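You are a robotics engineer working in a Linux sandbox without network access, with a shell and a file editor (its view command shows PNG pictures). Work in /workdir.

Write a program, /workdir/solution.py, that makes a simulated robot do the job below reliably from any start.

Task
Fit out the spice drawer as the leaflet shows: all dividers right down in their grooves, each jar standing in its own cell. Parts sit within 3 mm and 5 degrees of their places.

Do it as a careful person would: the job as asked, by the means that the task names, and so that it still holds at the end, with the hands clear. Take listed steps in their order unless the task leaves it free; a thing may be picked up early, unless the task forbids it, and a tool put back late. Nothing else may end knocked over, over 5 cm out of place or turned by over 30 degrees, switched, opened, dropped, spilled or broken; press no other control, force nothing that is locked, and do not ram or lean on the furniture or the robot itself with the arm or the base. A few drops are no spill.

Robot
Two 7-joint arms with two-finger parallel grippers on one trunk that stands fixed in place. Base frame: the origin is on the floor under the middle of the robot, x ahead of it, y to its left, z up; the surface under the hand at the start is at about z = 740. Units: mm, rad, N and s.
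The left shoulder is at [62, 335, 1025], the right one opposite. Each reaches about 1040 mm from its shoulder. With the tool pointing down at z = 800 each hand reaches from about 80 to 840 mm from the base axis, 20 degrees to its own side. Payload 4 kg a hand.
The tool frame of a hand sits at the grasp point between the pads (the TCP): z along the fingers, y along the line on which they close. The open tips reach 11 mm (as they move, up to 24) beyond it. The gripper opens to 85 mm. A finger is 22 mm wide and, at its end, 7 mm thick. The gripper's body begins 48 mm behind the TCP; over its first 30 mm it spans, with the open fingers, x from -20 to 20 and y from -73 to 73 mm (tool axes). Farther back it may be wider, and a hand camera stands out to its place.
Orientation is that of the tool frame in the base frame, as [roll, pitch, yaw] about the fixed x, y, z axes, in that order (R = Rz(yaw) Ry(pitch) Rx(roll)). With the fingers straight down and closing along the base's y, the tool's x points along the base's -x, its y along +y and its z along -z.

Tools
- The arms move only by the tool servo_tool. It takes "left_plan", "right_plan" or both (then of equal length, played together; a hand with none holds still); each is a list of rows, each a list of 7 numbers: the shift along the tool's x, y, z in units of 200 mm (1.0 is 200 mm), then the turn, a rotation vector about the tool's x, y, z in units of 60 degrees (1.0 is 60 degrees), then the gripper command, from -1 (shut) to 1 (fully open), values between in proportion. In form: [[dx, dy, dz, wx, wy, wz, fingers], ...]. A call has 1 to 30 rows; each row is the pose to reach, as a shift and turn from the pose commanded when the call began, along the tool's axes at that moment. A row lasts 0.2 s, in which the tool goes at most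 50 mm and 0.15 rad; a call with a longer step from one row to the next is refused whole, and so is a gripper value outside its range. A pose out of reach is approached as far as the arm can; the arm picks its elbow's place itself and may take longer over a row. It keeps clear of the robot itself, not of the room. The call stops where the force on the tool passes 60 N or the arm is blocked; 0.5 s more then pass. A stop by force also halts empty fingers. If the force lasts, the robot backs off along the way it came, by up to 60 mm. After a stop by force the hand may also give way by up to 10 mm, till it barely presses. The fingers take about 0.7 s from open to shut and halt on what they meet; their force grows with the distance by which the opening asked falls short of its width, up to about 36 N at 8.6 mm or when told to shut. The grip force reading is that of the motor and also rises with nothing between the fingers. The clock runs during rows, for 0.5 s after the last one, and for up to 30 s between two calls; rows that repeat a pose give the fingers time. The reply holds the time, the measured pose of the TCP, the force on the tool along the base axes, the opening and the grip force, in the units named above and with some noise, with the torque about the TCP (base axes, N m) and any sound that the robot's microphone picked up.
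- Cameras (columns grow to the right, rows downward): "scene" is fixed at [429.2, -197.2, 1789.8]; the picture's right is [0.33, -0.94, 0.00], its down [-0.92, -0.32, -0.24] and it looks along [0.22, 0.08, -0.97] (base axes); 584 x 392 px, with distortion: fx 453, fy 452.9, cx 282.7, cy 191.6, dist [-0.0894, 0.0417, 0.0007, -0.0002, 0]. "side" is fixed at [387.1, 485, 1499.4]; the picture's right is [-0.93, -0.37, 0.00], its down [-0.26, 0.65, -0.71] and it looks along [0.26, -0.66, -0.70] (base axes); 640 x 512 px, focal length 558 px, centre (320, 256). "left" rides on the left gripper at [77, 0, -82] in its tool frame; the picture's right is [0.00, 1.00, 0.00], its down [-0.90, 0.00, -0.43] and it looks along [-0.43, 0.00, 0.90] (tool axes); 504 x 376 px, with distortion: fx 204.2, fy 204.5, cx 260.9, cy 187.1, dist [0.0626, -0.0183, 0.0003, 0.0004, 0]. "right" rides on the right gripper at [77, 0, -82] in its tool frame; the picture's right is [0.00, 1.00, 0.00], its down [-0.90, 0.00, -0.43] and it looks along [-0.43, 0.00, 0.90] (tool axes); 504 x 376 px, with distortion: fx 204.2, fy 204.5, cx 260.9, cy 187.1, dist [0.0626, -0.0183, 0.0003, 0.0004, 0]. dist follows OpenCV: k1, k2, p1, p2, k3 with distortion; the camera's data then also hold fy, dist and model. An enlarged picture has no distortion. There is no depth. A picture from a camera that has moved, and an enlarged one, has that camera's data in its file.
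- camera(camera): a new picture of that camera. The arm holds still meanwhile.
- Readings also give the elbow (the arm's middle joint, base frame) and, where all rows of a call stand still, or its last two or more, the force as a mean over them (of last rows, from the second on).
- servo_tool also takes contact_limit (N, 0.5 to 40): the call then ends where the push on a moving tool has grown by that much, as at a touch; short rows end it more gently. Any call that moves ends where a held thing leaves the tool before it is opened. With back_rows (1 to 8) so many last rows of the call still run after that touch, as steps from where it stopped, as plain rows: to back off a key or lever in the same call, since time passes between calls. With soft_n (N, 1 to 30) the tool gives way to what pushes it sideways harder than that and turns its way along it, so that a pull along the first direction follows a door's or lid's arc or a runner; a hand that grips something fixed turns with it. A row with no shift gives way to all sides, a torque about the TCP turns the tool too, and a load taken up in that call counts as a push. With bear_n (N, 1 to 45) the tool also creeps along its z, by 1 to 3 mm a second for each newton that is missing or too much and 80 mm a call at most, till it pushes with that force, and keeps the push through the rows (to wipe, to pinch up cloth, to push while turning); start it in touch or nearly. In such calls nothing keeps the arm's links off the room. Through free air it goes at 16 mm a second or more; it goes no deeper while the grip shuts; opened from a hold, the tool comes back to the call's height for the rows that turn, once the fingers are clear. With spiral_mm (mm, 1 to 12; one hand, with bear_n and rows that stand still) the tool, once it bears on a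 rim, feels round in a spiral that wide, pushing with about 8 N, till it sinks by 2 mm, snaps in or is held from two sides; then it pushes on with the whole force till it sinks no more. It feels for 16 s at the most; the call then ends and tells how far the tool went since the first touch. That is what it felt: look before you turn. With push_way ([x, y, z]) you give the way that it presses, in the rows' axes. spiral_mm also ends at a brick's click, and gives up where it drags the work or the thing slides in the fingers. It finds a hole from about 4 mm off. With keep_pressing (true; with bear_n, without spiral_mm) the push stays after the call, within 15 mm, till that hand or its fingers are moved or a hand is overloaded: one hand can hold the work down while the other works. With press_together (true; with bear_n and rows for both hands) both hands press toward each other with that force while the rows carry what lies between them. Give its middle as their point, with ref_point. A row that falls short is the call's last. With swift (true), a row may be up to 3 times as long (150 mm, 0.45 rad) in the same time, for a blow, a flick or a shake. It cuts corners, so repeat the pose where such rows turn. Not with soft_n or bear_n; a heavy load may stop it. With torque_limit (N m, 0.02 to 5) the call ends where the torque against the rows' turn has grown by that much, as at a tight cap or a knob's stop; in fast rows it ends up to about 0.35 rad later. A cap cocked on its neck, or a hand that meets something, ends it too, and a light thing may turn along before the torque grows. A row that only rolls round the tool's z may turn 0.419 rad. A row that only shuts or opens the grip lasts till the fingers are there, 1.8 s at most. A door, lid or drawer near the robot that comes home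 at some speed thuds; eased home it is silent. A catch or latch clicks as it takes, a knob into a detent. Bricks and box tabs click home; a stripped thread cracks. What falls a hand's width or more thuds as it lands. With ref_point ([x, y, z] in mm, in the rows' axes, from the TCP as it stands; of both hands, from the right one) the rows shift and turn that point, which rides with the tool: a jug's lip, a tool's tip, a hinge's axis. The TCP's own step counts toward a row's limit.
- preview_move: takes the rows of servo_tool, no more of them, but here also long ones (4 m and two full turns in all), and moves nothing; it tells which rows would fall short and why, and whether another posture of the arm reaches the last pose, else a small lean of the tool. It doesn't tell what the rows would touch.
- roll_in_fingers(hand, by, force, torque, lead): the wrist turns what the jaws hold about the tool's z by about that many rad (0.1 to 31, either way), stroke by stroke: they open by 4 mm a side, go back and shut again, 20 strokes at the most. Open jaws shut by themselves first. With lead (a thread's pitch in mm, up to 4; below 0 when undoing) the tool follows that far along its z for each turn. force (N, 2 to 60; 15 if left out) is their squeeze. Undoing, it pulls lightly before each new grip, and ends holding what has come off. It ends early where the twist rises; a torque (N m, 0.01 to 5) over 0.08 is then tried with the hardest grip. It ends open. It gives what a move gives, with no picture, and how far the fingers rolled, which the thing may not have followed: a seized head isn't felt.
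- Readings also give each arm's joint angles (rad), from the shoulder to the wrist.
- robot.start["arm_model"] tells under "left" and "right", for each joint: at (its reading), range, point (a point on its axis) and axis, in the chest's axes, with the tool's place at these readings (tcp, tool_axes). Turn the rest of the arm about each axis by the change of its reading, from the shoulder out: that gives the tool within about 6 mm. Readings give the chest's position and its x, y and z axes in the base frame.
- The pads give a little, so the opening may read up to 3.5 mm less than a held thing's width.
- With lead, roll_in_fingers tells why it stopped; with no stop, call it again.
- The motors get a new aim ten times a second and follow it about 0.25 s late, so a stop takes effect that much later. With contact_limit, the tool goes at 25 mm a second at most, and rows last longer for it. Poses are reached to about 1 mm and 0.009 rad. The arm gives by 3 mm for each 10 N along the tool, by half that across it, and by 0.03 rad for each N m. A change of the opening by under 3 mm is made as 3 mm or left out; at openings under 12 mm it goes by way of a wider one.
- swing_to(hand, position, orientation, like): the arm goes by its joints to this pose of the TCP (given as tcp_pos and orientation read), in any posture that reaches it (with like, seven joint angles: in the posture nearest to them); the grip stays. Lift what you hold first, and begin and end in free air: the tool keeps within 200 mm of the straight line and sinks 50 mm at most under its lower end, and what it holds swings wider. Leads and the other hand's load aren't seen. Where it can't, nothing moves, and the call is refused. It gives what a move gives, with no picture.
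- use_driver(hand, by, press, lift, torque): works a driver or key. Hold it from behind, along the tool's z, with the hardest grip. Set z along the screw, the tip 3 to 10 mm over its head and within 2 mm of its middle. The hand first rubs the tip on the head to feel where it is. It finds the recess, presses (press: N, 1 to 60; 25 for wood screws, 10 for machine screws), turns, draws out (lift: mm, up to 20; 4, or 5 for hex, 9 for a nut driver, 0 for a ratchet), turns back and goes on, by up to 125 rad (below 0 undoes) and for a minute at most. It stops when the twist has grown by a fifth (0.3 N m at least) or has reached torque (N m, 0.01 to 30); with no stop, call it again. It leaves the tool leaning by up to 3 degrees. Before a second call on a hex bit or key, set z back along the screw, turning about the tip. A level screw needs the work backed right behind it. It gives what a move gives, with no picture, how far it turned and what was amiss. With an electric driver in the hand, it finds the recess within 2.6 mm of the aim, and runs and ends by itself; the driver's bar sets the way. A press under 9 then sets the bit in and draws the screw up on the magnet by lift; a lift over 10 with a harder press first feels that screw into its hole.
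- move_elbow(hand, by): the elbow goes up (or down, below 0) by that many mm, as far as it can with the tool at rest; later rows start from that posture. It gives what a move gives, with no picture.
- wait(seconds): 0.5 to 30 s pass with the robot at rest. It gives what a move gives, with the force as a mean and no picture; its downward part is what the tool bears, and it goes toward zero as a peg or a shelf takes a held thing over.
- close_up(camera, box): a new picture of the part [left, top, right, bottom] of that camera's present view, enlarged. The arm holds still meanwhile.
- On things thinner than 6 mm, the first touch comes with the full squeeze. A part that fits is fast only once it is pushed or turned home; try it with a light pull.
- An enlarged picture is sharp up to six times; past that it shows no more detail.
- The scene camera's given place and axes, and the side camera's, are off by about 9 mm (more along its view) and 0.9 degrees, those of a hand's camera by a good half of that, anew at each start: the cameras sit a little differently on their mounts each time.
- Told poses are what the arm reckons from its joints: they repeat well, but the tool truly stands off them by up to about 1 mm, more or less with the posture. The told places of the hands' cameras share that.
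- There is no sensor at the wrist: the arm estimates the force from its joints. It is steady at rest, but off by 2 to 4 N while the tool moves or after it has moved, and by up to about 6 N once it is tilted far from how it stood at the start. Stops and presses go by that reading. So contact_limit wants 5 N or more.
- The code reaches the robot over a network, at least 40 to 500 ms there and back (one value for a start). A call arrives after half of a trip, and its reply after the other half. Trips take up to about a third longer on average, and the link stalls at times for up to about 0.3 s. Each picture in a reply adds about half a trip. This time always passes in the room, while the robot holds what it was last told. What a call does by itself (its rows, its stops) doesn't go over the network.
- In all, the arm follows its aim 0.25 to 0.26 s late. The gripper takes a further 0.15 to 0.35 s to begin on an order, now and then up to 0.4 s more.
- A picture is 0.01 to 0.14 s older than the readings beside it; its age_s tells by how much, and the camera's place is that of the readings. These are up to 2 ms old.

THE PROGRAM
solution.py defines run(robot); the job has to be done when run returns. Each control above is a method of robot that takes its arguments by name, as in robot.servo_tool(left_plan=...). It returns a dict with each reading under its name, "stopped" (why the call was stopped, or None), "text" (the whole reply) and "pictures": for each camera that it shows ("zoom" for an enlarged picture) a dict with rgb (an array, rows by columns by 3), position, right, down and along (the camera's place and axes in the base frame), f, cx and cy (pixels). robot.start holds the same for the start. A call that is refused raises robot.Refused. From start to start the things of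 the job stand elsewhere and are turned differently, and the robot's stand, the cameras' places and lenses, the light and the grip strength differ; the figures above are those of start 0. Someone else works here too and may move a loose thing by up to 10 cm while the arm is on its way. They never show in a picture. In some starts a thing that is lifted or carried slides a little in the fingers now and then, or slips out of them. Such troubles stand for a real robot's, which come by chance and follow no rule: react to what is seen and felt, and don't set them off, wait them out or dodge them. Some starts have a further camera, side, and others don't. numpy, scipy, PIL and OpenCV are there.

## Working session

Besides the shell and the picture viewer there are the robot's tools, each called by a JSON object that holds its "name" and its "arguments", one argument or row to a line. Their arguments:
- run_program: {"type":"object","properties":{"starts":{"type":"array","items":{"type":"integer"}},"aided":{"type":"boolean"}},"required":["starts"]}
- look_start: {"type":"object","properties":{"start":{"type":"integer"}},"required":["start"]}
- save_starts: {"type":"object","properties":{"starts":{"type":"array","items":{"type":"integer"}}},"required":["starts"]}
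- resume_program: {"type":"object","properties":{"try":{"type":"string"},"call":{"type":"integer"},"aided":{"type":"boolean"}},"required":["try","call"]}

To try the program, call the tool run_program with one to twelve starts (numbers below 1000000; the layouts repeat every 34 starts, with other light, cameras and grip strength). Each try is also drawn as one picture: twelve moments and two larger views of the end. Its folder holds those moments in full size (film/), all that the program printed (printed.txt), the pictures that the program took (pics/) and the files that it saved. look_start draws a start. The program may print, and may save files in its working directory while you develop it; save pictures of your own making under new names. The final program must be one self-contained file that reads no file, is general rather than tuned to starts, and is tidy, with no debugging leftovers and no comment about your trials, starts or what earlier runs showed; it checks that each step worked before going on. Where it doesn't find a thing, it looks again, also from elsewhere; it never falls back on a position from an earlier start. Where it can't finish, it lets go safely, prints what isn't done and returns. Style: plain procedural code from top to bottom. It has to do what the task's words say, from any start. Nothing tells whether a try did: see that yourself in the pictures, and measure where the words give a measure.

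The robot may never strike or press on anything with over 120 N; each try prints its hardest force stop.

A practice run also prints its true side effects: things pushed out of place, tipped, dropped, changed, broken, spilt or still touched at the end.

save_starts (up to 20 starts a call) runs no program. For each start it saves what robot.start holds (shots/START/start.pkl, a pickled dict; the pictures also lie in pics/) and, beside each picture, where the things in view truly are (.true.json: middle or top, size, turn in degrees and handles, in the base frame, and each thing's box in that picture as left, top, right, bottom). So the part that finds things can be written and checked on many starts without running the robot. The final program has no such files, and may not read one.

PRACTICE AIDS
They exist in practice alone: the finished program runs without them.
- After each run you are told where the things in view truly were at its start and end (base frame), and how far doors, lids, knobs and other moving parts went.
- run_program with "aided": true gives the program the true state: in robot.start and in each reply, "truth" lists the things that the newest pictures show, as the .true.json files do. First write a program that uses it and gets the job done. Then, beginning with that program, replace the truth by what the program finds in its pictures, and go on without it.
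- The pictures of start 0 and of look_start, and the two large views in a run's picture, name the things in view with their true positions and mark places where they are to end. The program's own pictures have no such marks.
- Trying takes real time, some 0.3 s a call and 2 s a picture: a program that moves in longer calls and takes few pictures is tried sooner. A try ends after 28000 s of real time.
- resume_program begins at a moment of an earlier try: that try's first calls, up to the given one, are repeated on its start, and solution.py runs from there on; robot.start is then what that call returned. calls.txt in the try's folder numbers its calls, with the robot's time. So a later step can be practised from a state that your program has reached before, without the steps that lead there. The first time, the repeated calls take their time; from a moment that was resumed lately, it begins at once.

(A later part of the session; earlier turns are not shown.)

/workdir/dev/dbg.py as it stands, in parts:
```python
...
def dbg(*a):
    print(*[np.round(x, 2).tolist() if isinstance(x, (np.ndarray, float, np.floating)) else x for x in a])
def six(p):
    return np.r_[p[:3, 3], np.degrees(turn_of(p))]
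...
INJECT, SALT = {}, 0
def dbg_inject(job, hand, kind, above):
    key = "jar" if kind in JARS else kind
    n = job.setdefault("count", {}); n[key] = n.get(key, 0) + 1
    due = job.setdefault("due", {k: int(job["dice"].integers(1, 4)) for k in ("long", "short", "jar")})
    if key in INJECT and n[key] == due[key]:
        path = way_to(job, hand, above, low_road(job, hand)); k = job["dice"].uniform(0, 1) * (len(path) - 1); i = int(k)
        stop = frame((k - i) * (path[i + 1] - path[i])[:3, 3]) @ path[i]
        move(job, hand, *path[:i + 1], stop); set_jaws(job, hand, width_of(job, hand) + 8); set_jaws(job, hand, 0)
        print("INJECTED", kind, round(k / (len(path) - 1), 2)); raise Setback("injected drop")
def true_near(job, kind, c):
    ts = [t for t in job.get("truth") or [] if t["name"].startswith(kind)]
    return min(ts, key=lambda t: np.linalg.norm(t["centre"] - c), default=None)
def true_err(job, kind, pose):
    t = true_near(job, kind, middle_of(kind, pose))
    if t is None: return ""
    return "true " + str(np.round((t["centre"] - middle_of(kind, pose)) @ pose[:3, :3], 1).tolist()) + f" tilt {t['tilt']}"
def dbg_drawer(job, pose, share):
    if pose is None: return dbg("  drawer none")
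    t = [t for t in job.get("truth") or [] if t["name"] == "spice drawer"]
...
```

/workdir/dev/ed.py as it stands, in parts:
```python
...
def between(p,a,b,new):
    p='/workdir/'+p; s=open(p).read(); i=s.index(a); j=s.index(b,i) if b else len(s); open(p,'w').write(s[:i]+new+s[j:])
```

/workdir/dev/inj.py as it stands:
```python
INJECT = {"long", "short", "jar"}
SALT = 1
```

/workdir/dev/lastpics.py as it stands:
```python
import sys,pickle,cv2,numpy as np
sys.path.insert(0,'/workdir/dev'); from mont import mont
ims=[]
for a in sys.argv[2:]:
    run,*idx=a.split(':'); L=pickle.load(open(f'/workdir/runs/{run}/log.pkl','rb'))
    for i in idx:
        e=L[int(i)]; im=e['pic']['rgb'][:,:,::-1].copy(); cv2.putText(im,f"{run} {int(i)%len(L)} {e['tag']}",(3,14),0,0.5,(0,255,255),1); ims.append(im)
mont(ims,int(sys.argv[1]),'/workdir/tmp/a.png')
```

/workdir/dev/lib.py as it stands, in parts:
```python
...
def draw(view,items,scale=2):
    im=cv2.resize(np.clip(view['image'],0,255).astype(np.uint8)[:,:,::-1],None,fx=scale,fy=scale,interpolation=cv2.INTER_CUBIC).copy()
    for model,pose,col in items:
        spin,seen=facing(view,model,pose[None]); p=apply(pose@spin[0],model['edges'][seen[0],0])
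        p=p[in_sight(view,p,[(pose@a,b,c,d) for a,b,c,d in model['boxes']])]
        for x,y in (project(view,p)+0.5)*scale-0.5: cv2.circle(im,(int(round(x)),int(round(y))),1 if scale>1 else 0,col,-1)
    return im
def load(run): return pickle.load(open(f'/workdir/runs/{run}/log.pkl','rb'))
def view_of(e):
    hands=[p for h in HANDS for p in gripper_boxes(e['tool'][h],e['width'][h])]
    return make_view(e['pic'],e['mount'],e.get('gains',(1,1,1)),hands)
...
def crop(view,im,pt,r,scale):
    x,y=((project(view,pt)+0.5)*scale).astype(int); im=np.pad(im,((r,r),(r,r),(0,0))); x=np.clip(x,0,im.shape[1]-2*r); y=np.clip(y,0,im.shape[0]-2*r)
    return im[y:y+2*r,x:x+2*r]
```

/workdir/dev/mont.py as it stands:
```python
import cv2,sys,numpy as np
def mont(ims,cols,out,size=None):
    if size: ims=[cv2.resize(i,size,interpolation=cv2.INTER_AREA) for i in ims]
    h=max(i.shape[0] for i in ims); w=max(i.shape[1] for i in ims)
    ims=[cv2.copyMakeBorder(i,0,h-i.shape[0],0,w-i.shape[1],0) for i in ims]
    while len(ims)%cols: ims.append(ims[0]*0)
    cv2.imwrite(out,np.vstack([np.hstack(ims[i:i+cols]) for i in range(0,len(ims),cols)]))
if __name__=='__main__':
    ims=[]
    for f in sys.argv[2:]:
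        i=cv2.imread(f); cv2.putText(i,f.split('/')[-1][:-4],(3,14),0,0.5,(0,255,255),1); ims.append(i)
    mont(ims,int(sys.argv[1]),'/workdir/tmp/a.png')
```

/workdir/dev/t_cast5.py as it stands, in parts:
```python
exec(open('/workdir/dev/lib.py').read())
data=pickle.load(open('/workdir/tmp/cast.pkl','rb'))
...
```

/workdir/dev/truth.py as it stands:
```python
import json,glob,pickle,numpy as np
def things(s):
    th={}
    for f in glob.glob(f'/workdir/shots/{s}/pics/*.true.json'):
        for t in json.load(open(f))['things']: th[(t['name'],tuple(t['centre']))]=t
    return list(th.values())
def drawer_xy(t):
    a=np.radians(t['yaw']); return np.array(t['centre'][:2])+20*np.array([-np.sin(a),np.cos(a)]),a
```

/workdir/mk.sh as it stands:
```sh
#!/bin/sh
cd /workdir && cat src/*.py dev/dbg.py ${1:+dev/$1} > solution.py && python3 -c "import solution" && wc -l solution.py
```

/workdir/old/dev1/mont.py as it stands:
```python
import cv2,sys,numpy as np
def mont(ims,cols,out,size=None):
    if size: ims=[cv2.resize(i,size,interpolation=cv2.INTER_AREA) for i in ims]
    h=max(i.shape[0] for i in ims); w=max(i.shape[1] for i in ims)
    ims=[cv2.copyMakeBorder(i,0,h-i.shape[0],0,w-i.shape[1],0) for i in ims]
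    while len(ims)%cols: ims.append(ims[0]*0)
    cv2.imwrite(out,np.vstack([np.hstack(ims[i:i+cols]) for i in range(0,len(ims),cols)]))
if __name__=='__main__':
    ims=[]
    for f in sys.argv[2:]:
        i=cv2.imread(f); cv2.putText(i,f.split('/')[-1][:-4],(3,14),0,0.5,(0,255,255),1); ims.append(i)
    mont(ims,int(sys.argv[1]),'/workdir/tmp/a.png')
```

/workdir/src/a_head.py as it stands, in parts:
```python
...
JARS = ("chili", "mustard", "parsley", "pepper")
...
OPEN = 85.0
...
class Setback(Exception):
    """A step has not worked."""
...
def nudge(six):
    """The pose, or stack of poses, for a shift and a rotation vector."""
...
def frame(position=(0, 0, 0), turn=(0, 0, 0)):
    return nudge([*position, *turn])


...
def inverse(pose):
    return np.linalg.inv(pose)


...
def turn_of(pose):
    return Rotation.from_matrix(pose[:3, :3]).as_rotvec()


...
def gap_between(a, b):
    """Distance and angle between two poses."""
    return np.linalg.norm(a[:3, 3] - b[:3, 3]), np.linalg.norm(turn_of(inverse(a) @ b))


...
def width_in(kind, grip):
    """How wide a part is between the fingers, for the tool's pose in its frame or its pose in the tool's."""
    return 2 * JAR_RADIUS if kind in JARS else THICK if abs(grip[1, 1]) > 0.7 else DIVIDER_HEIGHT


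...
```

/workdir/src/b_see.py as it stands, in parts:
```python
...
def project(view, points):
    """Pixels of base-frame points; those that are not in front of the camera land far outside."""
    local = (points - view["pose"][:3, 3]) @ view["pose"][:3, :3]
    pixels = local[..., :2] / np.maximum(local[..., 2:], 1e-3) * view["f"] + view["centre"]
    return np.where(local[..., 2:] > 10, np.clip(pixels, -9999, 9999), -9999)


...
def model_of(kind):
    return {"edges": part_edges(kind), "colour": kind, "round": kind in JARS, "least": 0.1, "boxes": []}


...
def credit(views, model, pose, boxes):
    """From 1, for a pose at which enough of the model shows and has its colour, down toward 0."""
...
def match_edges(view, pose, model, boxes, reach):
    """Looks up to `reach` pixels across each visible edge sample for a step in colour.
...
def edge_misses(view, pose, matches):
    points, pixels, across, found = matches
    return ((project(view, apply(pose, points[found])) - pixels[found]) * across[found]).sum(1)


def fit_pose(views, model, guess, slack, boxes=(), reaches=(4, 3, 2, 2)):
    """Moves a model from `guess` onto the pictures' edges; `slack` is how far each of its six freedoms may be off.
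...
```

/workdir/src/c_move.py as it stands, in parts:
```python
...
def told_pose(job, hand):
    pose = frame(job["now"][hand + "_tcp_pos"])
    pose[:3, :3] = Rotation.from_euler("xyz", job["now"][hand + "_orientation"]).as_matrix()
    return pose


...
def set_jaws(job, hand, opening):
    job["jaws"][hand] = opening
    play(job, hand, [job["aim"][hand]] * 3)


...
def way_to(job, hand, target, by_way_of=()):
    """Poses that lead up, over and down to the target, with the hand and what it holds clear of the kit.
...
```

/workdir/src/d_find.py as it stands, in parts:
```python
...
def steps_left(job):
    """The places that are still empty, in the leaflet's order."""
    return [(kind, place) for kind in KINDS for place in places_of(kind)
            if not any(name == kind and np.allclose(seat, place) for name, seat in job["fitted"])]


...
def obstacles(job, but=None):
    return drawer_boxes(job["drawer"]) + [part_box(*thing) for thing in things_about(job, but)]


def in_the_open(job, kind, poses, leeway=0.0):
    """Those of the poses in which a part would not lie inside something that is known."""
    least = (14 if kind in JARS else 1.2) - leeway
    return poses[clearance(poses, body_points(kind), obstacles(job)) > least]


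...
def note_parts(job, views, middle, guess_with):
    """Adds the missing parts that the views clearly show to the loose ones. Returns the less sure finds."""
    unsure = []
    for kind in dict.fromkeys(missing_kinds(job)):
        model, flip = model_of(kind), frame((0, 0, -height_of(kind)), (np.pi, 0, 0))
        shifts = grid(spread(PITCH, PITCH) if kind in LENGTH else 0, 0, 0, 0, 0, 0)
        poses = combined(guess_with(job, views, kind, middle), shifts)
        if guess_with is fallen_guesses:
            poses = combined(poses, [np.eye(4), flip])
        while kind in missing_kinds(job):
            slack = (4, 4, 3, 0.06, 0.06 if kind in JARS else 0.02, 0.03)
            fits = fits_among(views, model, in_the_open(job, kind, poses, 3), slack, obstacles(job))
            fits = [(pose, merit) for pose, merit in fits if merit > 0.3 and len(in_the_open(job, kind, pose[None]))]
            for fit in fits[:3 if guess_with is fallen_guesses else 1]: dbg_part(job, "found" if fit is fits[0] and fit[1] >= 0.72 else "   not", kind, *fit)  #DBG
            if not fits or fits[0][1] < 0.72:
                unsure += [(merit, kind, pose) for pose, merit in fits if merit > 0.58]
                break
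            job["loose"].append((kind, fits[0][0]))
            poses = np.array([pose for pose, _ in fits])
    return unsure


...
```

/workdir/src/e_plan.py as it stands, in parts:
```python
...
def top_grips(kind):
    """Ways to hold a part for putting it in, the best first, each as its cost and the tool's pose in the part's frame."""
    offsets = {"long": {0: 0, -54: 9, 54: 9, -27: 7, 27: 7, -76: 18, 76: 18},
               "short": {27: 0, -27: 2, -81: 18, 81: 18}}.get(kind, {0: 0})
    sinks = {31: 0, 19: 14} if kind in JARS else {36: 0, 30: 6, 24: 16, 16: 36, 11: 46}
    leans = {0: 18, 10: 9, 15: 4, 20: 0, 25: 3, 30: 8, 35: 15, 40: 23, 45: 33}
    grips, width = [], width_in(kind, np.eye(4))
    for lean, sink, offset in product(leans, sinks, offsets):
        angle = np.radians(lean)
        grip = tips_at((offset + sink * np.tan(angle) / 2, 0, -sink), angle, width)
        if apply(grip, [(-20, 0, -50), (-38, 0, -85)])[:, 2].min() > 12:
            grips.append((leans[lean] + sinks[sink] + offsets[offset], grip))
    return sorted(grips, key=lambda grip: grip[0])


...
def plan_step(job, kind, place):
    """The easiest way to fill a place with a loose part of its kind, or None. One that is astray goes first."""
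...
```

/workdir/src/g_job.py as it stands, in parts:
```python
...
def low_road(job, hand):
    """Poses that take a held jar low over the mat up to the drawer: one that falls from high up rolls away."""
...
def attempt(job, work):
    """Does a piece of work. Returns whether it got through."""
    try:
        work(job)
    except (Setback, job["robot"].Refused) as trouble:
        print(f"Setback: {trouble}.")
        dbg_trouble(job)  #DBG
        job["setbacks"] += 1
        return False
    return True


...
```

View /workdir/tmp/a.png

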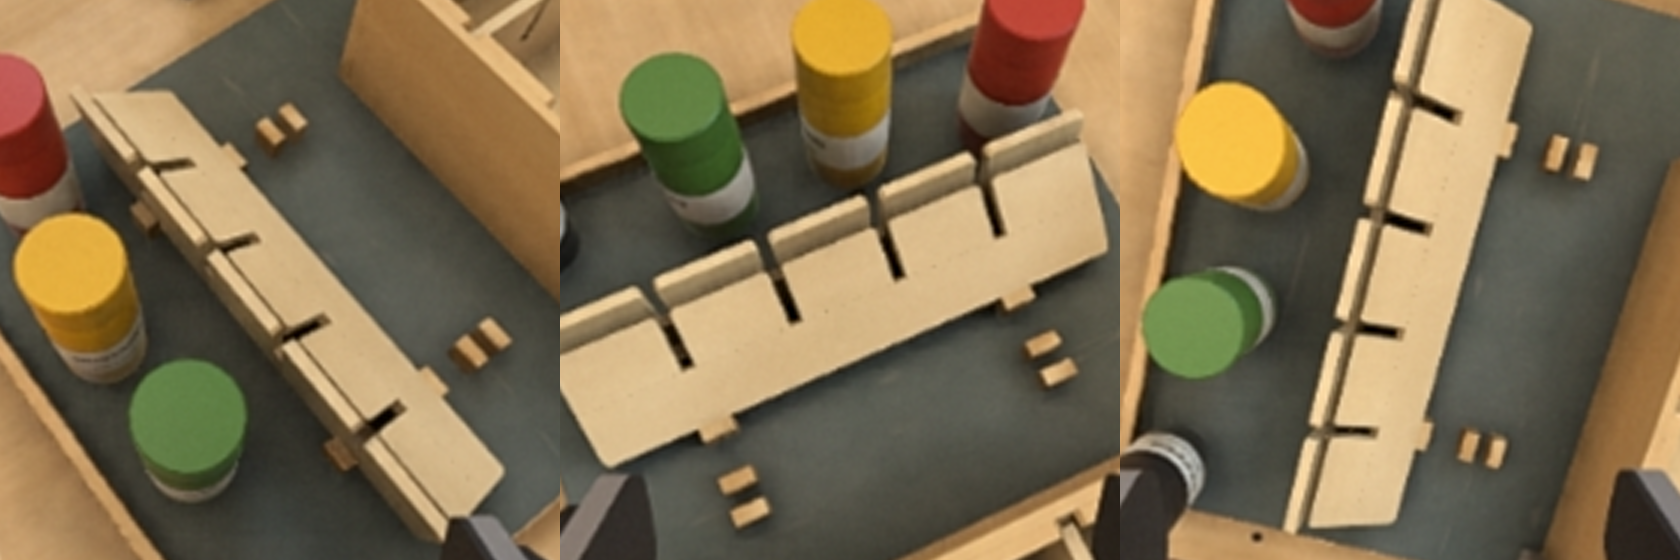

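```bash
cd /workdir; cat > dev/t_69.py <<'E'
exec(open('/workdir/dev/lib.py').read())
L=load('024_start69')
vs=[view_of(L[i]) for i in (34,35,36)]
e=L[44]
job=dict(drawer=e['drawer'],fitted=e['fitted'],loose=list(e['loose']),truth=L[36]['truth'],failed=[])
def P(*s): return nudge([*s[:3],*np.radians(s[3:])])
lean=P(694.3,186.1,795.4,-58.0,-0.4,1.1); job['loose'].append(('long',lean))
m=model_of('long')
for g in (P(694.1,193.5,809,-9,0,1.1),P(694.3,184.6,753.0,170.6,1.7,-0.1),P(694.2,180.4,753.8,166.1,1.7,-0.0),P(695.2,158.3,746.7,148.9,1.5,0.6)):
    p,sh=fit_pose(vs,m,g,(4,4,3,.06,.02,.03),obstacles(job))
    ms=[match_edges(v,p,m,obstacles(job),2) for v in vs]
    print(six(p),round(sh,2),round(credit(vs,m,p,obstacles(job)),2),[len(x[3]) for x in ms],[int((np.abs(edge_misses(v,p,x))<.9).sum()) for v,x in zip(vs,ms)])
up=fit_pose(vs,m,P(694.1,193.5,809,-9,0,1.1),(4,4,3,.06,.02,.03),obstacles(job))[0]
job['loose'].append(('long',up))
pl=plan_step(job,*steps_left(job)[0]); print(pl and (pl['cost'],six(pl['part']),six(pl['grip'])))
E
OMP_NUM_THREADS=1 python3 dev/t_69.py
```

```text
[693.96 193.84 808.37  -9.54   0.01   1.11] 0.75 1 [169, 113, 124] [132, 84, 87]
[694.29 184.62 752.99 170.55   1.68  -0.1 ] 0.92 1 [153, 88, 92] [137, 86, 84]
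[694.3  184.57 752.98 170.5    1.67  -0.1 ] 0.92 1 [153, 88, 92] [137, 86, 84]
[696.19 156.81 741.75 146.74   1.54   0.24] 0.95 0.79 [41, 5, 42] [40, 5, 38]
None
```

```bash
cd /workdir; python3 - <<'E'
import sys; sys.path.insert(0,'dev'); from ed import *
sub('src/e_plan.py','{36: 0, 30: 6, 24: 16, 16: 36, 11: 46}','{36: 0, 30: 6, 24: 16, 16: 36, 11: 46, 7: 75}')
sub('src/d_find.py','''            fits = [(pose, merit) for pose, merit in fits if merit > 0.3 and len(in_the_open(job, kind, pose[None]))]
''','''            fits = sorted(((pose, merit - 0.25 * (pose[2, 2] < -0.5)) for pose, merit in fits
                           if merit > 0.3 and len(in_the_open(job, kind, pose[None]))), key=lambda fit: -fit[1])
''')
sub('src/d_find.py','''"""Adds the missing parts that the views clearly show to the loose ones. Returns the less sure finds."""''','''"""Adds the missing parts that the views clearly show to the loose ones. Returns the less sure finds.

    A part is unlikely to be upside down, so that has to fit better.
    """''')
between('dev/dbg.py','def dbg_inject','def true_near','''def dbg_inject(job, hand, kind, above):
    key = "jar" if kind in JARS else kind
    n = job.setdefault("count", {}); step = (key, len(job["fitted"])); n[step] = n.get(step, 0) + 1
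    if n[step] == 1 and job["dice"].random() < INJECT.get(key, 0):
        poses = [job["aim"][hand]]
        for target in way_to(job, hand, above, low_road(job, hand)):
            start = poses[-1]; distance, angle = gap_between(start, target)
            turn, count = turn_of(inverse(start) @ target), int(max(distance / 35, angle / 0.12)) + 1
            for share in np.arange(1, count + 1) / count:
                poses.append(frame(share * (target[:3, 3] - start[:3, 3])) @ start @ frame(turn=share * turn))
        k = int(job["dice"].random() ** 1.5 * min(len(poses) - 1, 26)); poses = (poses[1:] + [poses[-1]] * 4)[:k + 4]; rows = []
        for i, pose in enumerate(poses):
            st = inverse(job["aim"][hand]) @ pose
            rows.append([float(v) for v in (*st[:3, 3] / 200, *turn_of(st) / (np.pi / 3), 2 * (job["jaws"][hand] if i < k else width_in(*job["held"]) + 5) / OPEN - 1)])
        job["now"] = job["robot"].servo_tool(**{hand + "_plan": rows}); job["aim"][hand] = told_pose(job, hand)
        set_jaws(job, hand, job["jaws"][hand])
        print("INJECTED", kind, k, "at", np.round(poses[k][:3, 3])); raise Setback("injected drop")
''')
open('dev/inj.py','w').write('\nINJECT = {"long": 0.7, "short": 0.6}\nSALT = 1\nMAX_SETBACKS = 4\n')
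E
OMP_NUM_THREADS=1 python3 dev/t_69.py; grep -n "left the tool" -B1 -A1 runs/024_start69/calls.txt | cut -c1-200; sed -n 85,100p runs/024_start69/calls.txt | cut -c1-140; ./mk.sh plain.py
```

```text
[693.96 193.84 808.37  -9.54   0.01   1.11] 0.75 1 [169, 113, 124] [132, 84, 87]
[694.29 184.62 752.99 170.55   1.68  -0.1 ] 0.92 1 [153, 88, 92] [137, 86, 84]
[694.3  184.57 752.98 170.5    1.67  -0.1 ] 0.92 1 [153, 88, 92] [137, 86, 84]
[696.19 156.81 741.75 146.74   1.54   0.24] 0.95 0.79 [41, 5, 42] [40, 5, 38]
(np.float64(140.44566947906006), array([693.96, 193.84, 808.37,  -9.54,   0.01,   1.11]), array([-81.35,   0.  ,  16.46, 178.46,  -0.  ,  23.49]))
85 214.0 s servo_tool
86 214.1 s camera
87 216.4 s servo_tool
88 218.2 s servo_tool
89 218.3 s camera
90 221.2 s servo_tool
91 223.0 s servo_tool
92 224.2 s servo_tool
93 226.1 s servo_tool
94 227.0 s servo_tool
95 228.4 s servo_tool
96 229.8 s servo_tool
97 235.6 s servo_tool
98 240.2 s servo_tool
99 240.3 s camera
100 245.3 s servo_tool
1744 solution.py
```

```bash
cd /workdir; ./mk.sh inj.py
```

```text
1747 solution.py
```

{"name": "run_program", "arguments": {
  "starts": [58,59,60,61,63,64,65,66],
  "aided": true
}}

```text
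start 58: the program ran to its end; ended at 1789 s after 562 calls; force stops 0; side effects: none; picture: runs/025_start58/film.png
truly, at the start (base frame, mm): spice drawer middle [648.0, -88.0, 800.0], turned -89.0 degrees; long divider middle [639.0, 112.0, 782.0], turned 1.0 degrees; long divider middle [638.0, 155.0, 782.0], turned 1.0 degrees; long divider middle [638.0, 198.0, 782.0], turned 1.0 degrees; short divider middle [646.0, -288.0, 782.0], turned 1.0 degrees; short divider middle [647.0, -331.0, 782.0], turned 1.0 degrees; short divider middle [647.0, -374.0, 782.0], turned 1.0 degrees; short divider middle [648.0, -417.0, 782.0], turned 1.0 degrees; chili jar middle [751.0, 266.0, 799.0], turned -109.0 degrees; mustard jar middle [675.0, 264.0, 799.0], turned -97.0 degrees; parsley jar middle [585.0, 257.0, 799.0], turned -152.0 degrees; pepper jar middle [505.0, 264.0, 799.0], turned -54.0 degrees; spice drawer kit board middle [643.0, -88.0, 754.0], turned -89.0 degrees
truly, at the end (base frame, mm): spice drawer middle [648.0, -88.0, 800.0], turned -89.0 degrees; long divider middle [721.0, -87.0, 794.0], turned 91.0 degrees; long divider middle [667.0, -88.0, 794.0], turned -89.0 degrees; long divider middle [613.0, -89.0, 794.0], turned -89.0 degrees; short divider middle [668.0, -114.0, 794.0], turned 1.0 degrees; short divider middle [666.0, -6.0, 794.0], turned 1.0 degrees; short divider middle [651.0, -293.0, 771.0], turned 1.0 degrees; short divider middle [667.0, -61.0, 794.0], turned 1.0 degrees; chili jar middle [751.0, 266.0, 799.0], turned -109.0 degrees; mustard jar middle [675.0, 264.0, 799.0], turned -97.0 degrees; parsley jar middle [585.0, 257.0, 799.0], turned -152.0 degrees; pepper jar middle [505.0, 264.0, 799.0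], turned -54.0 degrees

start 59: the program ran to its end; ended at 1589 s after 574 calls; force stops 0; side effects: none; picture: runs/025_start59/film.png
truly, at the start (base frame, mm): spice drawer middle [543.0, -99.0, 800.0], turned 172.0 degrees; long divider middle [576.0, 104.0, 782.0], turned 1.0 degrees; long divider middle [576.0, 147.0, 782.0], turned 1.0 degrees; long divider middle [576.0, 190.0, 782.0], turned 1.0 degrees; short divider middle [580.0, -296.0, 782.0], turned 1.0 degrees; short divider middle [580.0, -339.0, 782.0], turned 1.0 degrees; short divider middle [581.0, -382.0, 782.0], turned 1.0 degrees; short divider middle [581.0, -425.0, 782.0], turned 1.0 degrees; chili jar middle [689.0, 257.0, 799.0], turned -109.0 degrees; mustard jar middle [613.0, 257.0, 799.0], turned -97.0 degrees; parsley jar middle [537.0, 256.0, 799.0], turned -85.0 degrees; pepper jar middle [461.0, 255.0, 799.0], turned -73.0 degrees; spice drawer kit board middle [578.0, -96.0, 754.0], turned -89.0 degrees
truly, at the end (base frame, mm): spice drawer middle [542.0, -120.0, 800.0], turned 170.0 degrees; long divider middle [529.0, -193.0, 794.0], turned -10.0 degrees; long divider middle [547.0, -87.0, 794.0], turned -10.0 degrees; long divider middle [538.0, -140.0, 794.0], turned -10.0 degrees; short divider middle [512.0, -136.0, 794.0], turned 80.0 degrees; short divider middle [618.0, -154.0, 794.0], turned 80.0 degrees; short divider middle [565.0, -144.0, 794.0], turned 80.0 degrees; short divider middle [544.0, -340.0, 776.0], turned 10.0 degrees; chili jar middle [689.0, 257.0, 799.0], turned -109.0 degrees; mustard jar middle [613.0, 257.0, 799.0], turned -97.0 degrees; parsley jar middle [537.0, 256.0, 799.0], turned -85.0 degrees; pepper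 jar middle [461.0, 255.0, 799.0], turned -73.0 degrees

start 60: the program ran to its end; ended at 1656 s after 640 calls; force stops 0; side effects: none; picture: runs/025_start60/film.png
truly, at the start (base frame, mm): spice drawer middle [735.0, -48.0, 800.0], turned -91.0 degrees; long divider middle [732.0, 152.0, 782.0], turned -1.0 degrees; long divider middle [732.0, 195.0, 782.0], turned -1.0 degrees; long divider middle [733.0, 238.0, 782.0], turned -1.0 degrees; short divider middle [728.0, -248.0, 782.0], turned -1.0 degrees; short divider middle [728.0, -291.0, 782.0], turned -1.0 degrees; short divider middle [727.0, -334.0, 782.0], turned -1.0 degrees; short divider middle [727.0, -377.0, 782.0], turned -1.0 degrees; chili jar middle [842.0, 283.0, 799.0], turned -175.0 degrees; mustard jar middle [769.0, 316.0, 799.0], turned 63.0 degrees; parsley jar middle [695.0, 304.0, 799.0], turned -87.0 degrees; pepper jar middle [634.0, 303.0, 799.0], turned -1.0 degrees; spice drawer kit board middle [730.0, -48.0, 754.0], turned -91.0 degrees
truly, at the end (base frame, mm): spice drawer middle [733.0, -47.0, 800.0], turned -91.0 degrees; long divider middle [807.0, -48.0, 794.0], turned -91.0 degrees; long divider middle [753.0, -47.0, 794.0], turned -91.0 degrees; long divider middle [699.0, -46.0, 794.0], turned -91.0 degrees; short divider middle [751.0, -128.0, 794.0], turned -1.0 degrees; short divider middle [754.0, 34.0, 794.0], turned -1.0 degrees; short divider middle [753.0, -20.0, 794.0], turned -1.0 degrees; short divider middle [752.0, -74.0, 794.0], turned -1.0 degrees; chili jar middle [835.0, 60.0, 811.0], turned -176.0 degrees; mustard jar middle [834.0, 7.0, 811.0], turned -2.0 degrees; parsley jar middle [834.0, -48.0, 811.0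], turned -140.0 degrees; pepper jar middle [832.0, -102.0, 811.0], turned -55.0 degrees

start 61: the program ran to its end; ended at 1364 s after 432 calls; force stops 0; side effects: none; picture: runs/025_start61/film.png
truly, at the start (base frame, mm): spice drawer middle [664.0, 41.0, 800.0], turned -91.0 degrees; long divider middle [664.0, 241.0, 782.0], turned -1.0 degrees; long divider middle [665.0, 284.0, 782.0], turned -1.0 degrees; long divider middle [666.0, 327.0, 782.0], turned -1.0 degrees; short divider middle [654.0, -159.0, 782.0], turned -1.0 degrees; short divider middle [653.0, -202.0, 782.0], turned -1.0 degrees; short divider middle [652.0, -245.0, 782.0], turned -1.0 degrees; short divider middle [651.0, -288.0, 782.0], turned -1.0 degrees; chili jar middle [768.0, 381.0, 799.0], turned -171.0 degrees; mustard jar middle [706.0, 392.0, 799.0], turned -99.0 degrees; parsley jar middle [630.0, 394.0, 799.0], turned -87.0 degrees; pepper jar middle [554.0, 396.0, 799.0], turned -75.0 degrees; spice drawer kit board middle [659.0, 41.0, 754.0], turned -91.0 degrees
truly, at the end (base frame, mm): spice drawer middle [664.0, 41.0, 800.0], turned -91.0 degrees; long divider middle [661.0, 223.0, 769.0], turned -4.0 degrees; long divider middle [738.0, 40.0, 794.0], turned -91.0 degrees; long divider middle [684.0, 41.0, 794.0], turned -91.0 degrees; short divider middle [654.0, -159.0, 782.0], turned -1.0 degrees; short divider middle [653.0, -202.0, 782.0], turned -1.0 degrees; short divider middle [652.0, -245.0, 782.0], turned -1.0 degrees; short divider middle [651.0, -288.0, 782.0], turned -1.0 degrees; chili jar middle [768.0, 382.0, 799.0], turned -171.0 degrees; mustard jar middle [706.0, 392.0, 799.0], turned -99.0 degrees; parsley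 jar middle [630.0, 394.0, 799.0], turned -87.0 degrees; pepper jar middle [554.0, 396.0, 799.0], turned -75.0 degrees

start 63: the program ran to its end; ended at 898 s after 258 calls; force stops 0; side effects: none; picture: runs/025_start63/film.png
truly, at the start (base frame, mm): spice drawer middle [707.0, -56.0, 800.0], turned -87.0 degrees; long divider middle [693.0, 144.0, 782.0], turned 3.0 degrees; long divider middle [691.0, 187.0, 782.0], turned 3.0 degrees; long divider middle [689.0, 230.0, 782.0], turned 3.0 degrees; short divider middle [712.0, -256.0, 782.0], turned 3.0 degrees; short divider middle [714.0, -299.0, 782.0], turned 3.0 degrees; short divider middle [716.0, -341.0, 782.0], turned 3.0 degrees; short divider middle [718.0, -384.0, 782.0], turned 3.0 degrees; chili jar middle [800.0, 301.0, 799.0], turned -107.0 degrees; mustard jar middle [724.0, 298.0, 799.0], turned -95.0 degrees; parsley jar middle [648.0, 294.0, 799.0], turned -83.0 degrees; pepper jar middle [572.0, 290.0, 799.0], turned -71.0 degrees
truly, at the end (base frame, mm): spice drawer middle [692.0, -57.0, 800.0], turned -88.0 degrees; long divider middle [695.0, 105.0, 782.0], turned -1.0 degrees; long divider middle [765.0, -54.0, 794.0], turned -88.0 degrees; long divider middle [692.0, 199.0, 778.0], turned -12.0 degrees; short divider middle [712.0, -256.0, 782.0], turned 3.0 degrees; short divider middle [714.0, -299.0, 782.0], turned 3.0 degrees; short divider middle [716.0, -341.0, 782.0], turned 3.0 degrees; short divider middle [718.0, -384.0, 782.0], turned 3.0 degrees; chili jar middle [800.0, 301.0, 799.0], turned -107.0 degrees; mustard jar middle [724.0, 298.0, 799.0], turned -95.0 degrees; parsley jar middle [648.0, 294.0, 799.0], turned -83.0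 degrees; pepper jar middle [572.0, 290.0, 799.0], turned -71.0 degrees

start 64: the program ran to its end; ended at 2464 s after 739 calls; force stops 0; side effects: none; picture: runs/025_start64/film.png
truly, at the start (base frame, mm): spice drawer middle [584.0, -147.0, 800.0], turned -89.0 degrees; long divider middle [574.0, 53.0, 782.0], turned 1.0 degrees; long divider middle [573.0, 96.0, 782.0], turned 1.0 degrees; long divider middle [572.0, 139.0, 782.0], turned 1.0 degrees; short divider middle [584.0, -347.0, 782.0], turned 1.0 degrees; short divider middle [585.0, -390.0, 782.0], turned 1.0 degrees; short divider middle [586.0, -433.0, 782.0], turned 1.0 degrees; short divider middle [587.0, -476.0, 782.0], turned 1.0 degrees; chili jar middle [667.0, 219.0, 799.0], turned -179.0 degrees; mustard jar middle [598.0, 192.0, 799.0], turned 27.0 degrees; parsley jar middle [532.0, 204.0, 799.0], turned -85.0 degrees; pepper jar middle [456.0, 202.0, 799.0], turned -73.0 degrees; spice drawer kit board middle [579.0, -147.0, 754.0], turned -89.0 degrees
truly, at the end (base frame, mm): spice drawer middle [584.0, -146.0, 800.0], turned -89.0 degrees; long divider middle [658.0, -145.0, 794.0], turned -89.0 degrees; long divider middle [604.0, -146.0, 794.0], turned -89.0 degrees; long divider middle [550.0, -147.0, 794.0], turned -89.0 degrees; short divider middle [604.0, -173.0, 794.0], turned 1.0 degrees; short divider middle [595.0, -329.0, 769.0], turned 2.0 degrees; short divider middle [602.0, -65.0, 794.0], turned 2.0 degrees; short divider middle [603.0, -119.0, 794.0], turned 1.0 degrees; chili jar middle [667.0, 220.0, 799.0], turned -179.0 degrees; mustard jar middle [598.0, 192.0, 799.0], turned 27.0 degrees; parsley jar middle [532.0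, 204.0, 799.0], turned -85.0 degrees; pepper jar middle [99.0, 167.0, 68.0], turned 78.0 degrees

start 65: the program ran to its end; ended at 1000 s after 281 calls; force stops 0; side effects: none; picture: runs/025_start65/film.png
truly, at the start (base frame, mm): spice drawer middle [645.0, -92.0, 800.0], turned -89.0 degrees; long divider middle [635.0, 107.0, 782.0], turned 1.0 degrees; long divider middle [634.0, 150.0, 782.0], turned 1.0 degrees; long divider middle [633.0, 193.0, 782.0], turned 1.0 degrees; short divider middle [644.0, -293.0, 782.0], turned 1.0 degrees; short divider middle [645.0, -336.0, 782.0], turned 1.0 degrees; short divider middle [646.0, -379.0, 782.0], turned 1.0 degrees; short divider middle [647.0, -421.0, 782.0], turned 1.0 degrees; chili jar middle [745.0, 262.0, 799.0], turned -109.0 degrees; mustard jar middle [678.0, 252.0, 799.0], turned -73.0 degrees; parsley jar middle [593.0, 258.0, 799.0], turned -85.0 degrees; pepper jar middle [517.0, 257.0, 799.0], turned -73.0 degrees; spice drawer kit board middle [640.0, -93.0, 754.0], turned -89.0 degrees
truly, at the end (base frame, mm): spice drawer middle [645.0, -92.0, 800.0], turned -89.0 degrees; long divider middle [634.0, 132.0, 771.0], turned 2.0 degrees; long divider middle [649.0, 95.0, 771.0], turned 2.0 degrees; long divider middle [719.0, -91.0, 794.0], turned 91.0 degrees; short divider middle [644.0, -293.0, 782.0], turned 1.0 degrees; short divider middle [645.0, -336.0, 782.0], turned 1.0 degrees; short divider middle [646.0, -379.0, 782.0], turned 1.0 degrees; short divider middle [647.0, -422.0, 782.0], turned 1.0 degrees; chili jar middle [745.0, 262.0, 799.0], turned -109.0 degrees; mustard jar middle [678.0, 252.0, 799.0], turned -73.0 degrees; parsley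 jar middle [593.0, 258.0, 799.0], turned -85.0 degrees; pepper jar middle [517.0, 257.0, 799.0], turned -73.0 degrees

start 66: the program ran to its end; ended at 1259 s after 430 calls; force stops 1, the hardest at 70 N; side effects: none; picture: runs/025_start66/film.png
truly, at the start (base frame, mm): spice drawer middle [603.0, -78.0, 800.0], turned -90.0 degrees; long divider middle [597.0, 122.0, 782.0], turned 0.0 degrees; long divider middle [596.0, 165.0, 782.0], turned 0.0 degrees; long divider middle [596.0, 208.0, 782.0], turned 0.0 degrees; short divider middle [600.0, -278.0, 782.0], turned 0.0 degrees; short divider middle [600.0, -321.0, 782.0], turned 0.0 degrees; short divider middle [600.0, -364.0, 782.0], turned 0.0 degrees; short divider middle [601.0, -407.0, 782.0], turned 0.0 degrees; chili jar middle [709.0, 275.0, 799.0], turned -110.0 degrees; mustard jar middle [632.0, 292.0, 799.0], turned -113.0 degrees; parsley jar middle [557.0, 274.0, 799.0], turned -86.0 degrees; pepper jar middle [481.0, 273.0, 799.0], turned -74.0 degrees; spice drawer kit board middle [598.0, -78.0, 754.0], turned -90.0 degrees
truly, at the end (base frame, mm): spice drawer middle [603.0, -78.0, 800.0], turned -90.0 degrees; long divider middle [623.0, -79.0, 794.0], turned -90.0 degrees; long divider middle [677.0, -77.0, 794.0], turned -90.0 degrees; long divider middle [569.0, -79.0, 794.0], turned -90.0 degrees; short divider middle [600.0, -278.0, 782.0], turned 0.0 degrees; short divider middle [600.0, -321.0, 782.0], turned 0.0 degrees; short divider middle [587.0, -245.0, 780.0], turned 4.0 degrees; short divider middle [601.0, -407.0, 782.0], turned 0.0 degrees; chili jar middle [709.0, 275.0, 799.0], turned -110.0 degrees; mustard jar middle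 [632.0, 292.0, 799.0], turned -113.0 degrees; parsley jar middle [557.0, 274.0, 799.0], turned -86.0 degrees; pepper jar middle [481.0, 273.0, 799.0], turned -74.0 degrees
```

```bash
cd /workdir; for r in runs/025_*; do echo "=== $r"; grep -E "^(INJ|Setback|TROUBLE|SEATED|   !CHANGED|.*MEET|Not|missing)" $r/printed.txt | grep -v "injected drop" | sed 's/, /,/g; s/\.0\b//g; s/Setback: //; s/ from \[.*//; s/ true.*//' | awk '/^TROUBLE/{printf " @%s %s\n",$2,$3; next} /^SEATED/{printf "[seated %s] ",$2; next} /^missing \[\]/{next} /^   !CH/{printf "%s | ", substr($0,13); next} {printf "%s | ", substr($0,1,95)}' | cut -c1-420; echo; done
```

```text
=== runs/025_start58
[seated long] long divider [690,37,832] yaw -50 tilt 90 [829,835] | INJECTED long 10 at [652.  35. 927.] |  @307 held
== long left cost 161.95 tips [-81,20,-28] hlc [-50,-0,1] MEET [592,51,948,-106,-7,52] [578,-32 | [seated long] long divider [615,-80,826] yaw -82 tilt 14 [766,887] | INJECTED long 16 at [616. -68. 928.] |  @588.1 held
no long part can be taken to its place. |  @709.9 slide
no long part can be taken to its place. |  @843.7 slide
[seated long] [seated short] short divider [651,-324,796] yaw 1 tilt 0 [768,824] | INJECTED short 4 at [ 622. -342.  933.] |  @1119.8 held
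[seated short] short divider [651,-293,771] yaw 1 tilt 90 [768,774] | [seated short] no short part can be taken to its place. |  @1349 after
no short part can be taken to its place. |  @1465.9 slide
no short part can be taken to its place. |  @1588.1 slide
no short part can be taken to its place. |  @1773.2 slide
Not done: short divider,chili jar,mustard jar,parsley jar,pepper jar | 

=== runs/025_start59
long divider [562,41,782] yaw -2 tilt 0 [754,810] | INJECTED long 6 at [562.  68. 934.] |  @176.6 held
spice drawer [498,-101,800] yaw 171 tilt 0 [754,846] | spice drawer [496,-120,800] yaw 171 tilt 0 [754,846] | [seated long] long divider [515,-132,803] yaw -5 tilt 89 [766,840] | INJECTED long 13 at [451. -77. 928.] |  @391.9 held
== long left cost 116.15 tips [-0,-20,-28] hlc [-5,15,-0] MEET [491,-140,954,14,-14,-45] [444,- | [seated long] [seated long] [seated short] INJECTED short 1 at [ 604. -381.  899.] |  @759.7 held
[seated short] short divider [544,-339,776] yaw 12 tilt 46 [754,797] | INJECTED short 6 at [ 575. -357.  934.] |  @909 held
[seated short] no short part can be taken to its place. |  @1101.8 after
no short part can be taken to its place. |  @1220.4 slide
no short part can be taken to its place. |  @1355.1 slide
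the short part is not where it was. |  @1558.8 pick
spice drawer [542,-120,800] yaw 170 tilt 0 [754,846] | long divider [529,-193,794] yaw -10 tilt 0 [766,822] | long divider [547,-87,794] yaw -10 tilt 0 [766,822] | long divider [538,-140,794] yaw -10 tilt 0 [766,822] | short divider [512,-136,794] yaw 80 tilt 0 [766,822] | short divider [618,-154,794] yaw 80 tilt 0 [766,822] | short divider [565,-144,794] yaw 80 tilt 0 [766,822] | Not done: short divider,chili jar,mu

=== runs/025_start60
spice drawer [645,-48,800] yaw -91 tilt 0 [754,846] | long divider [760,71,832] yaw -41 tilt 90 [829,835] | INJECTED long 10 at [698.  79. 934.] |  @223.4 held
== long left cost 169.71 tips [-108,11,-28] hlc [-41,-0,-1] MEET [592,113,972,-109,-11,51] [572 | long divider [719,-58,825] yaw -91 tilt 14 [765,885] | the right hand did not get through its move (stopped in row 10 (right hand): the held thing lef |  @444.8 held
[seated long] INJECTED long 0 at [729. 194. 854.] |  @661.6 held
[seated long] long divider [739,238,782] yaw 0 tilt 1 [754,810] | the left hand did not get through its move (stopped in row 4 (left hand): the held thing left t |  @822.3 held
the drawer is not where it was. |  @844 calib
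[seated long] [seated short] INJECTED short 0 at [ 751. -377.  865.] |  @1047.8 held
[seated short] INJECTED short 0 at [ 698. -248.  853.] |  @1193 held
[seated short] [seated short] [seated chili] [seated mustard] parsley jar [747,-48,811] yaw -140 tilt 0 [766,856] | [seated parsley] [seated pepper] long divider [807,-48,794] yaw -91 tilt 0 [766,822] | long divider [753,-47,794] yaw -91 tilt 0 [766,822] | long divider [699,-46,794] yaw -91 tilt 0 [766,822] | short divider [751,-128,794] yaw -1 tilt 0 [766,822] | short divider [754,34,794] yaw -1 tilt 0 [766,822] | s

=== runs/025_start61
long divider [715,218,826] yaw -34 tilt 99 [806,846] | INJECTED long 9 at [667. 228. 928.] |  @156.4 held
long divider [715,217,836] yaw -34 tilt 88 [829,842] | long divider [711,197,828] yaw -19 tilt 107 [804,852] | long divider [711,198,832] yaw -18 tilt 90 [829,835] | long divider [711,201,827] yaw -16 tilt 107 [805,849] | long divider [711,205,828] yaw -15 tilt 101 [813,843] | long divider [710,207,825] yaw -14 tilt 107 [804,845] | long divider [710,211,823] yaw -13 tilt 107 [804,843] | [seated long] == long right co
== long left cost 187.79 tips [-94,3,-28] hlc [-13,3,-18] MEET [599,127,1006,-108,-19,54] [592, | long divider [705,49,802] yaw -92 tilt 90 [766,837] | INJECTED long 8 at [685.  40. 926.] |  @673.6 held
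== long left cost 175.84 tips [108,2,-28] hlc [87,-12,-0] MEET [769,121,945,16,-15,-52] [688,31 | [seated long] long divider [661,223,769] yaw -4 tilt 111 [754,783] | INJECTED long 3 at [662. 241. 927.] |  @939.9 held
no long part can be taken to its place. |  @1061 slide
no long part can be taken to its place. |  @1189.7 slide
no long part can be taken to its place. |  @1328.5 slide
Not done: long divider,short divider,short divider,short divider,short divider,chili jar,mustar | 

=== runs/025_start63
spice drawer [669,-58,800] yaw -88 tilt 0 [754,846] | spice drawer [649,-58,800] yaw -88 tilt 0 [754,846] | long divider [695,104,781] yaw -1 tilt 20 [754,809] | INJECTED long 4 at [644. 131. 933.] |  @226.8 held
[seated long] long divider [692,200,779] yaw -12 tilt 40 [755,803] | INJECTED long 5 at [640. 194. 929.] |  @454.5 held
no long part can be taken to its place. |  @572.5 slide
no long part can be taken to its place. |  @701.7 slide
no long part can be taken to its place. |  @834.8 slide
spice drawer [692,-57,800] yaw -88 tilt 0 [754,846] | long divider [766,-54,794] yaw -88 tilt 0 [766,822] | Not done: long divider,long divider,short divider,short divider,short divider,short divider,chi | 

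=== runs/025_start64
INJECTED long 1 at [569.  96. 879.] |  @189.7 held
[seated long] long divider [604,-146,794] yaw -89 tilt 0 [766,822] | INJECTED long 18 at [ 604. -144.  931.] |  @370.7 held
INJECTED long 0 at [518. 138. 847.] |  @527.5 held
[seated long] short divider [595,-330,778] yaw 1 tilt 37 [754,802] | INJECTED short 4 at [ 612. -324.  934.] |  @705 held
the right hand did not get through its move (stopped in row 6 (right hand): the force on the to |  @871.8 pick
[seated short] short divider [594,-406,782] yaw 2 tilt 0 [754,810] | INJECTED short 4 at [ 613. -416.  934.] |  @1096.5 held
[seated short] no short part can be taken to its place. |  @1293.5 after
short divider [584,-351,782] yaw 1 tilt 10 [754,810] | short divider [595,-326,775] yaw 1 tilt 48 [754,796] | the right hand did not get through its move (stopped in row 6 (right hand): the force on the to |  @1453.8 pick
short divider [595,-322,778] yaw 2 tilt 37 [754,802] | short divider [595,-330,769] yaw 2 tilt 65 [754,784] | [seated short] no short part can be taken to its place. |  @1673.8 after
pepper jar [307,143,688] yaw -49 tilt 109 [644,732] | pepper jar [137,106,97] yaw -9 tilt 170 [48,146] | the short part is not where it was. |  @1843.8 pick
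pepper jar [99,167,68] yaw 78 tilt 90 [42,93] | missing ['pepper'] | no short part can be taken to its place. |  @2146.9 slide
missing ['pepper'] | no short part can be taken to its place. |  @2444.1 slide
Not done: short divider,chili jar,mustard jar,parsley jar,pepper jar | 

=== runs/025_start65
long divider [635,127,781] yaw 1 tilt 57 [764,799] | long divider [634,154,782] yaw 1 tilt 9 [754,810] | INJECTED long 0 at [631. 105. 855.] |  @175.4 held
== long left cost 147.47 tips [40,-3,-28] hlc [1,0,2] MEET [702,-72,956,14,-14,-45] [667,-104,9 | the long part is not where it was. |  @336.8 pick
[seated long] no long part can be taken to its place. |  @534.5 after
== long left cost 142.76 tips [54,-11,-28] hlc [1,0,2] MEET [715,-75,947,14,-14,-45] [667,-104, | the long part is not where it was. |  @704.3 pick
long divider [634,132,771] yaw 2 tilt 90 [768,774] | long divider [649,95,771] yaw 2 tilt 58 [754,789] | INJECTED long 6 at [595. 118. 957.] |  @855.8 held
no long part can be taken to its place. |  @964.8 slide
Not done: long divider,long divider,short divider,short divider,short divider,short divider,chi | 

=== runs/025_start66
INJECTED long 1 at [594. 165. 880.] |  @175.1 held
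[seated long] INJECTED long 0 at [595. 122. 847.] |  @396.4 held
[seated long] INJECTED long 2 at [621. 208. 900.] |  @621.2 held
[seated long] the left hand did not get through its move (stopped in row 4 (left hand): the force on the tool |  @839.8 pick
short divider [599,-364,786] yaw 1 tilt 3 [753,818] | the right hand did not get through its move (stopped in row 1 (right hand): the force on the to |  @990.1 pick
short divider [605,-364,782] yaw 1 tilt 1 [754,810] | the right hand did not get through its move (stopped in row 6 (right hand): the force on the to |  @1136.3 pick
short divider [587,-245,780] yaw 4 tilt 28 [754,806] | INJECTED short 5 at [ 631. -271.  933.] |  @1243.6 held
Not done: short divider,short divider,short divider,short divider,chili jar,mustard jar,parsley | 
```

```bash
cd /workdir; for r in 58 59 61 63 64 65; do echo "=== $r"; grep -E "^(Setback|TROUBLE|  found (long|short)|==)" runs/025_start$r/printed.txt | sed 's/, /,/g' | tac | awk '/^TROUBLE/{n++} n>=1 && n<=3' | tac | grep -v "tilt 0$" | cut -c1-130 | grep -v "^TROUBLE"; done; python3 dev/lastpics.py 3 025_start58:-1 025_start59:-1 025_start61:-1 >/dev/null; python3 - <<'E'
exec(open('/workdir/dev/lib.py').read())
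ims=[]
for r,pt in ((58,(651,-293,771)),(59,(544,-340,776)),(61,(661,223,769)),(63,(692,170,778)),(64,(595,-330,769)),(65,(640,110,771))):
    L=load(f'025_start{r}'); pt=np.array(pt,float)
    es=[e for e in L[-30:] if e['tag']=='survey' and e['camera']!='scene']
    best=min(es,key=lambda e:np.linalg.norm((project(view_of(e),pt)-(252,170))/400)+np.linalg.norm(view_of(e)['pose'][:3,3]-pt)/400)
    v=view_of(best); ims.append(crop(v,draw(v,[],2),pt,200,2))
mont(ims,3,'/workdir/tmp/a.png')
E
```

```text
=== 58
Setback: no short part can be taken to its place.
Setback: no short part can be taken to its place.
Setback: no short part can be taken to its place.
=== 59
  found short [539.4,-318.9,795.8,-46.3,-3.6,9.9] 0.97 true [1.0,0.2,-2.0] tilt 46
Setback: no short part can be taken to its place.
  found short [539.1,-320.5,792.5,-46.4,-3.4,9.0] 0.97 true [1.8,-1.1,1.4] tilt 46
Setback: no short part can be taken to its place.
== short left cost 41.85 tips [-23.0,0.0,-30.0] hlc [-84.0,23.0,-16.0]
Setback: the short part is not where it was.
=== 61
Setback: no long part can be taken to its place.
Setback: no long part can be taken to its place.
Setback: no long part can be taken to its place.
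=== 63
  found long [695.0,93.6,806.9,20.1,-0.3,-1.1] 0.88 true [-0.2,0.9,0.1] tilt 20
  found long [696.7,217.0,799.8,-40.1,4.3,-11.7] 0.84 true [-1.0,-0.0,0.7] tilt 40
Setback: no long part can be taken to its place.
  found long [696.7,216.7,799.6,-40.1,4.2,-11.7] 0.86 true [-1.1,0.1,1.1] tilt 40
  found long [694.8,93.5,807.2,20.1,-0.2,-1.1] 0.86 true [-0.1,0.9,-0.2] tilt 20
Setback: no long part can be taken to its place.
  found long [696.4,216.7,799.4,-40.0,4.0,-11.7] 0.88 true [-0.9,-0.0,1.3] tilt 40
  found long [694.9,93.5,807.3,20.0,-0.2,-1.1] 0.85 true [-0.1,0.8,-0.3] tilt 20
Setback: no long part can be taken to its place.
=== 64
== short left cost 87.27 tips [-78.0,0.0,-16.0] hlc [-56.0,50.0,-34.0]
Setback: the short part is not where it was.
Setback: no short part can be taken to its place.
  found short [595.2,-355.0,780.3,65.6,1.2,1.5] 0.86 true [0.7,0.4,-0.3] tilt 66
Setback: no short part can be taken to its place.
=== 65
  found long [633.8,150.6,794.5,-58.6,-0.6,1.1] 0.89 true [0.7,-0.8,0.8] tilt 57
  found long [629.4,101.1,764.7,92.4,0.9,1.0] 0.82 true [6.2,15.2,1.6] tilt 57
== long left cost 142.76 tips [54.0,-11.0,-28.0] hlc [1.0,0.0,2.0] MEET [715.0,-75.0,947.0,14.0,-14.0,-45.0] [667.0,-104.0,965.0,-
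Setback: the long part is not where it was.
  found long [634.1,150.5,795.6,-58.4,-0.7,0.9] 1.0 true [0.3,0.1,0.3] tilt 57
  found long [633.9,157.7,808.2,-9.6,0.0,1.2] 0.8 true [0.0,0.7,1.6] tilt 9
== long left cost 131.77 tips [-53.0,0.0,-7.0] hlc [4.0,15.0,-10.0]
Setback: injected drop.
  found long [648.1,117.8,784.8,-58.4,-0.8,1.5] 0.84 true [0.3,-0.2,1.3] tilt 58
  found long [632.9,159.9,769.9,-92.8,-1.3,1.4] 0.81 true [0.3,0.2,0.0] tilt 90
Setback: no long part can be taken to its place.
```

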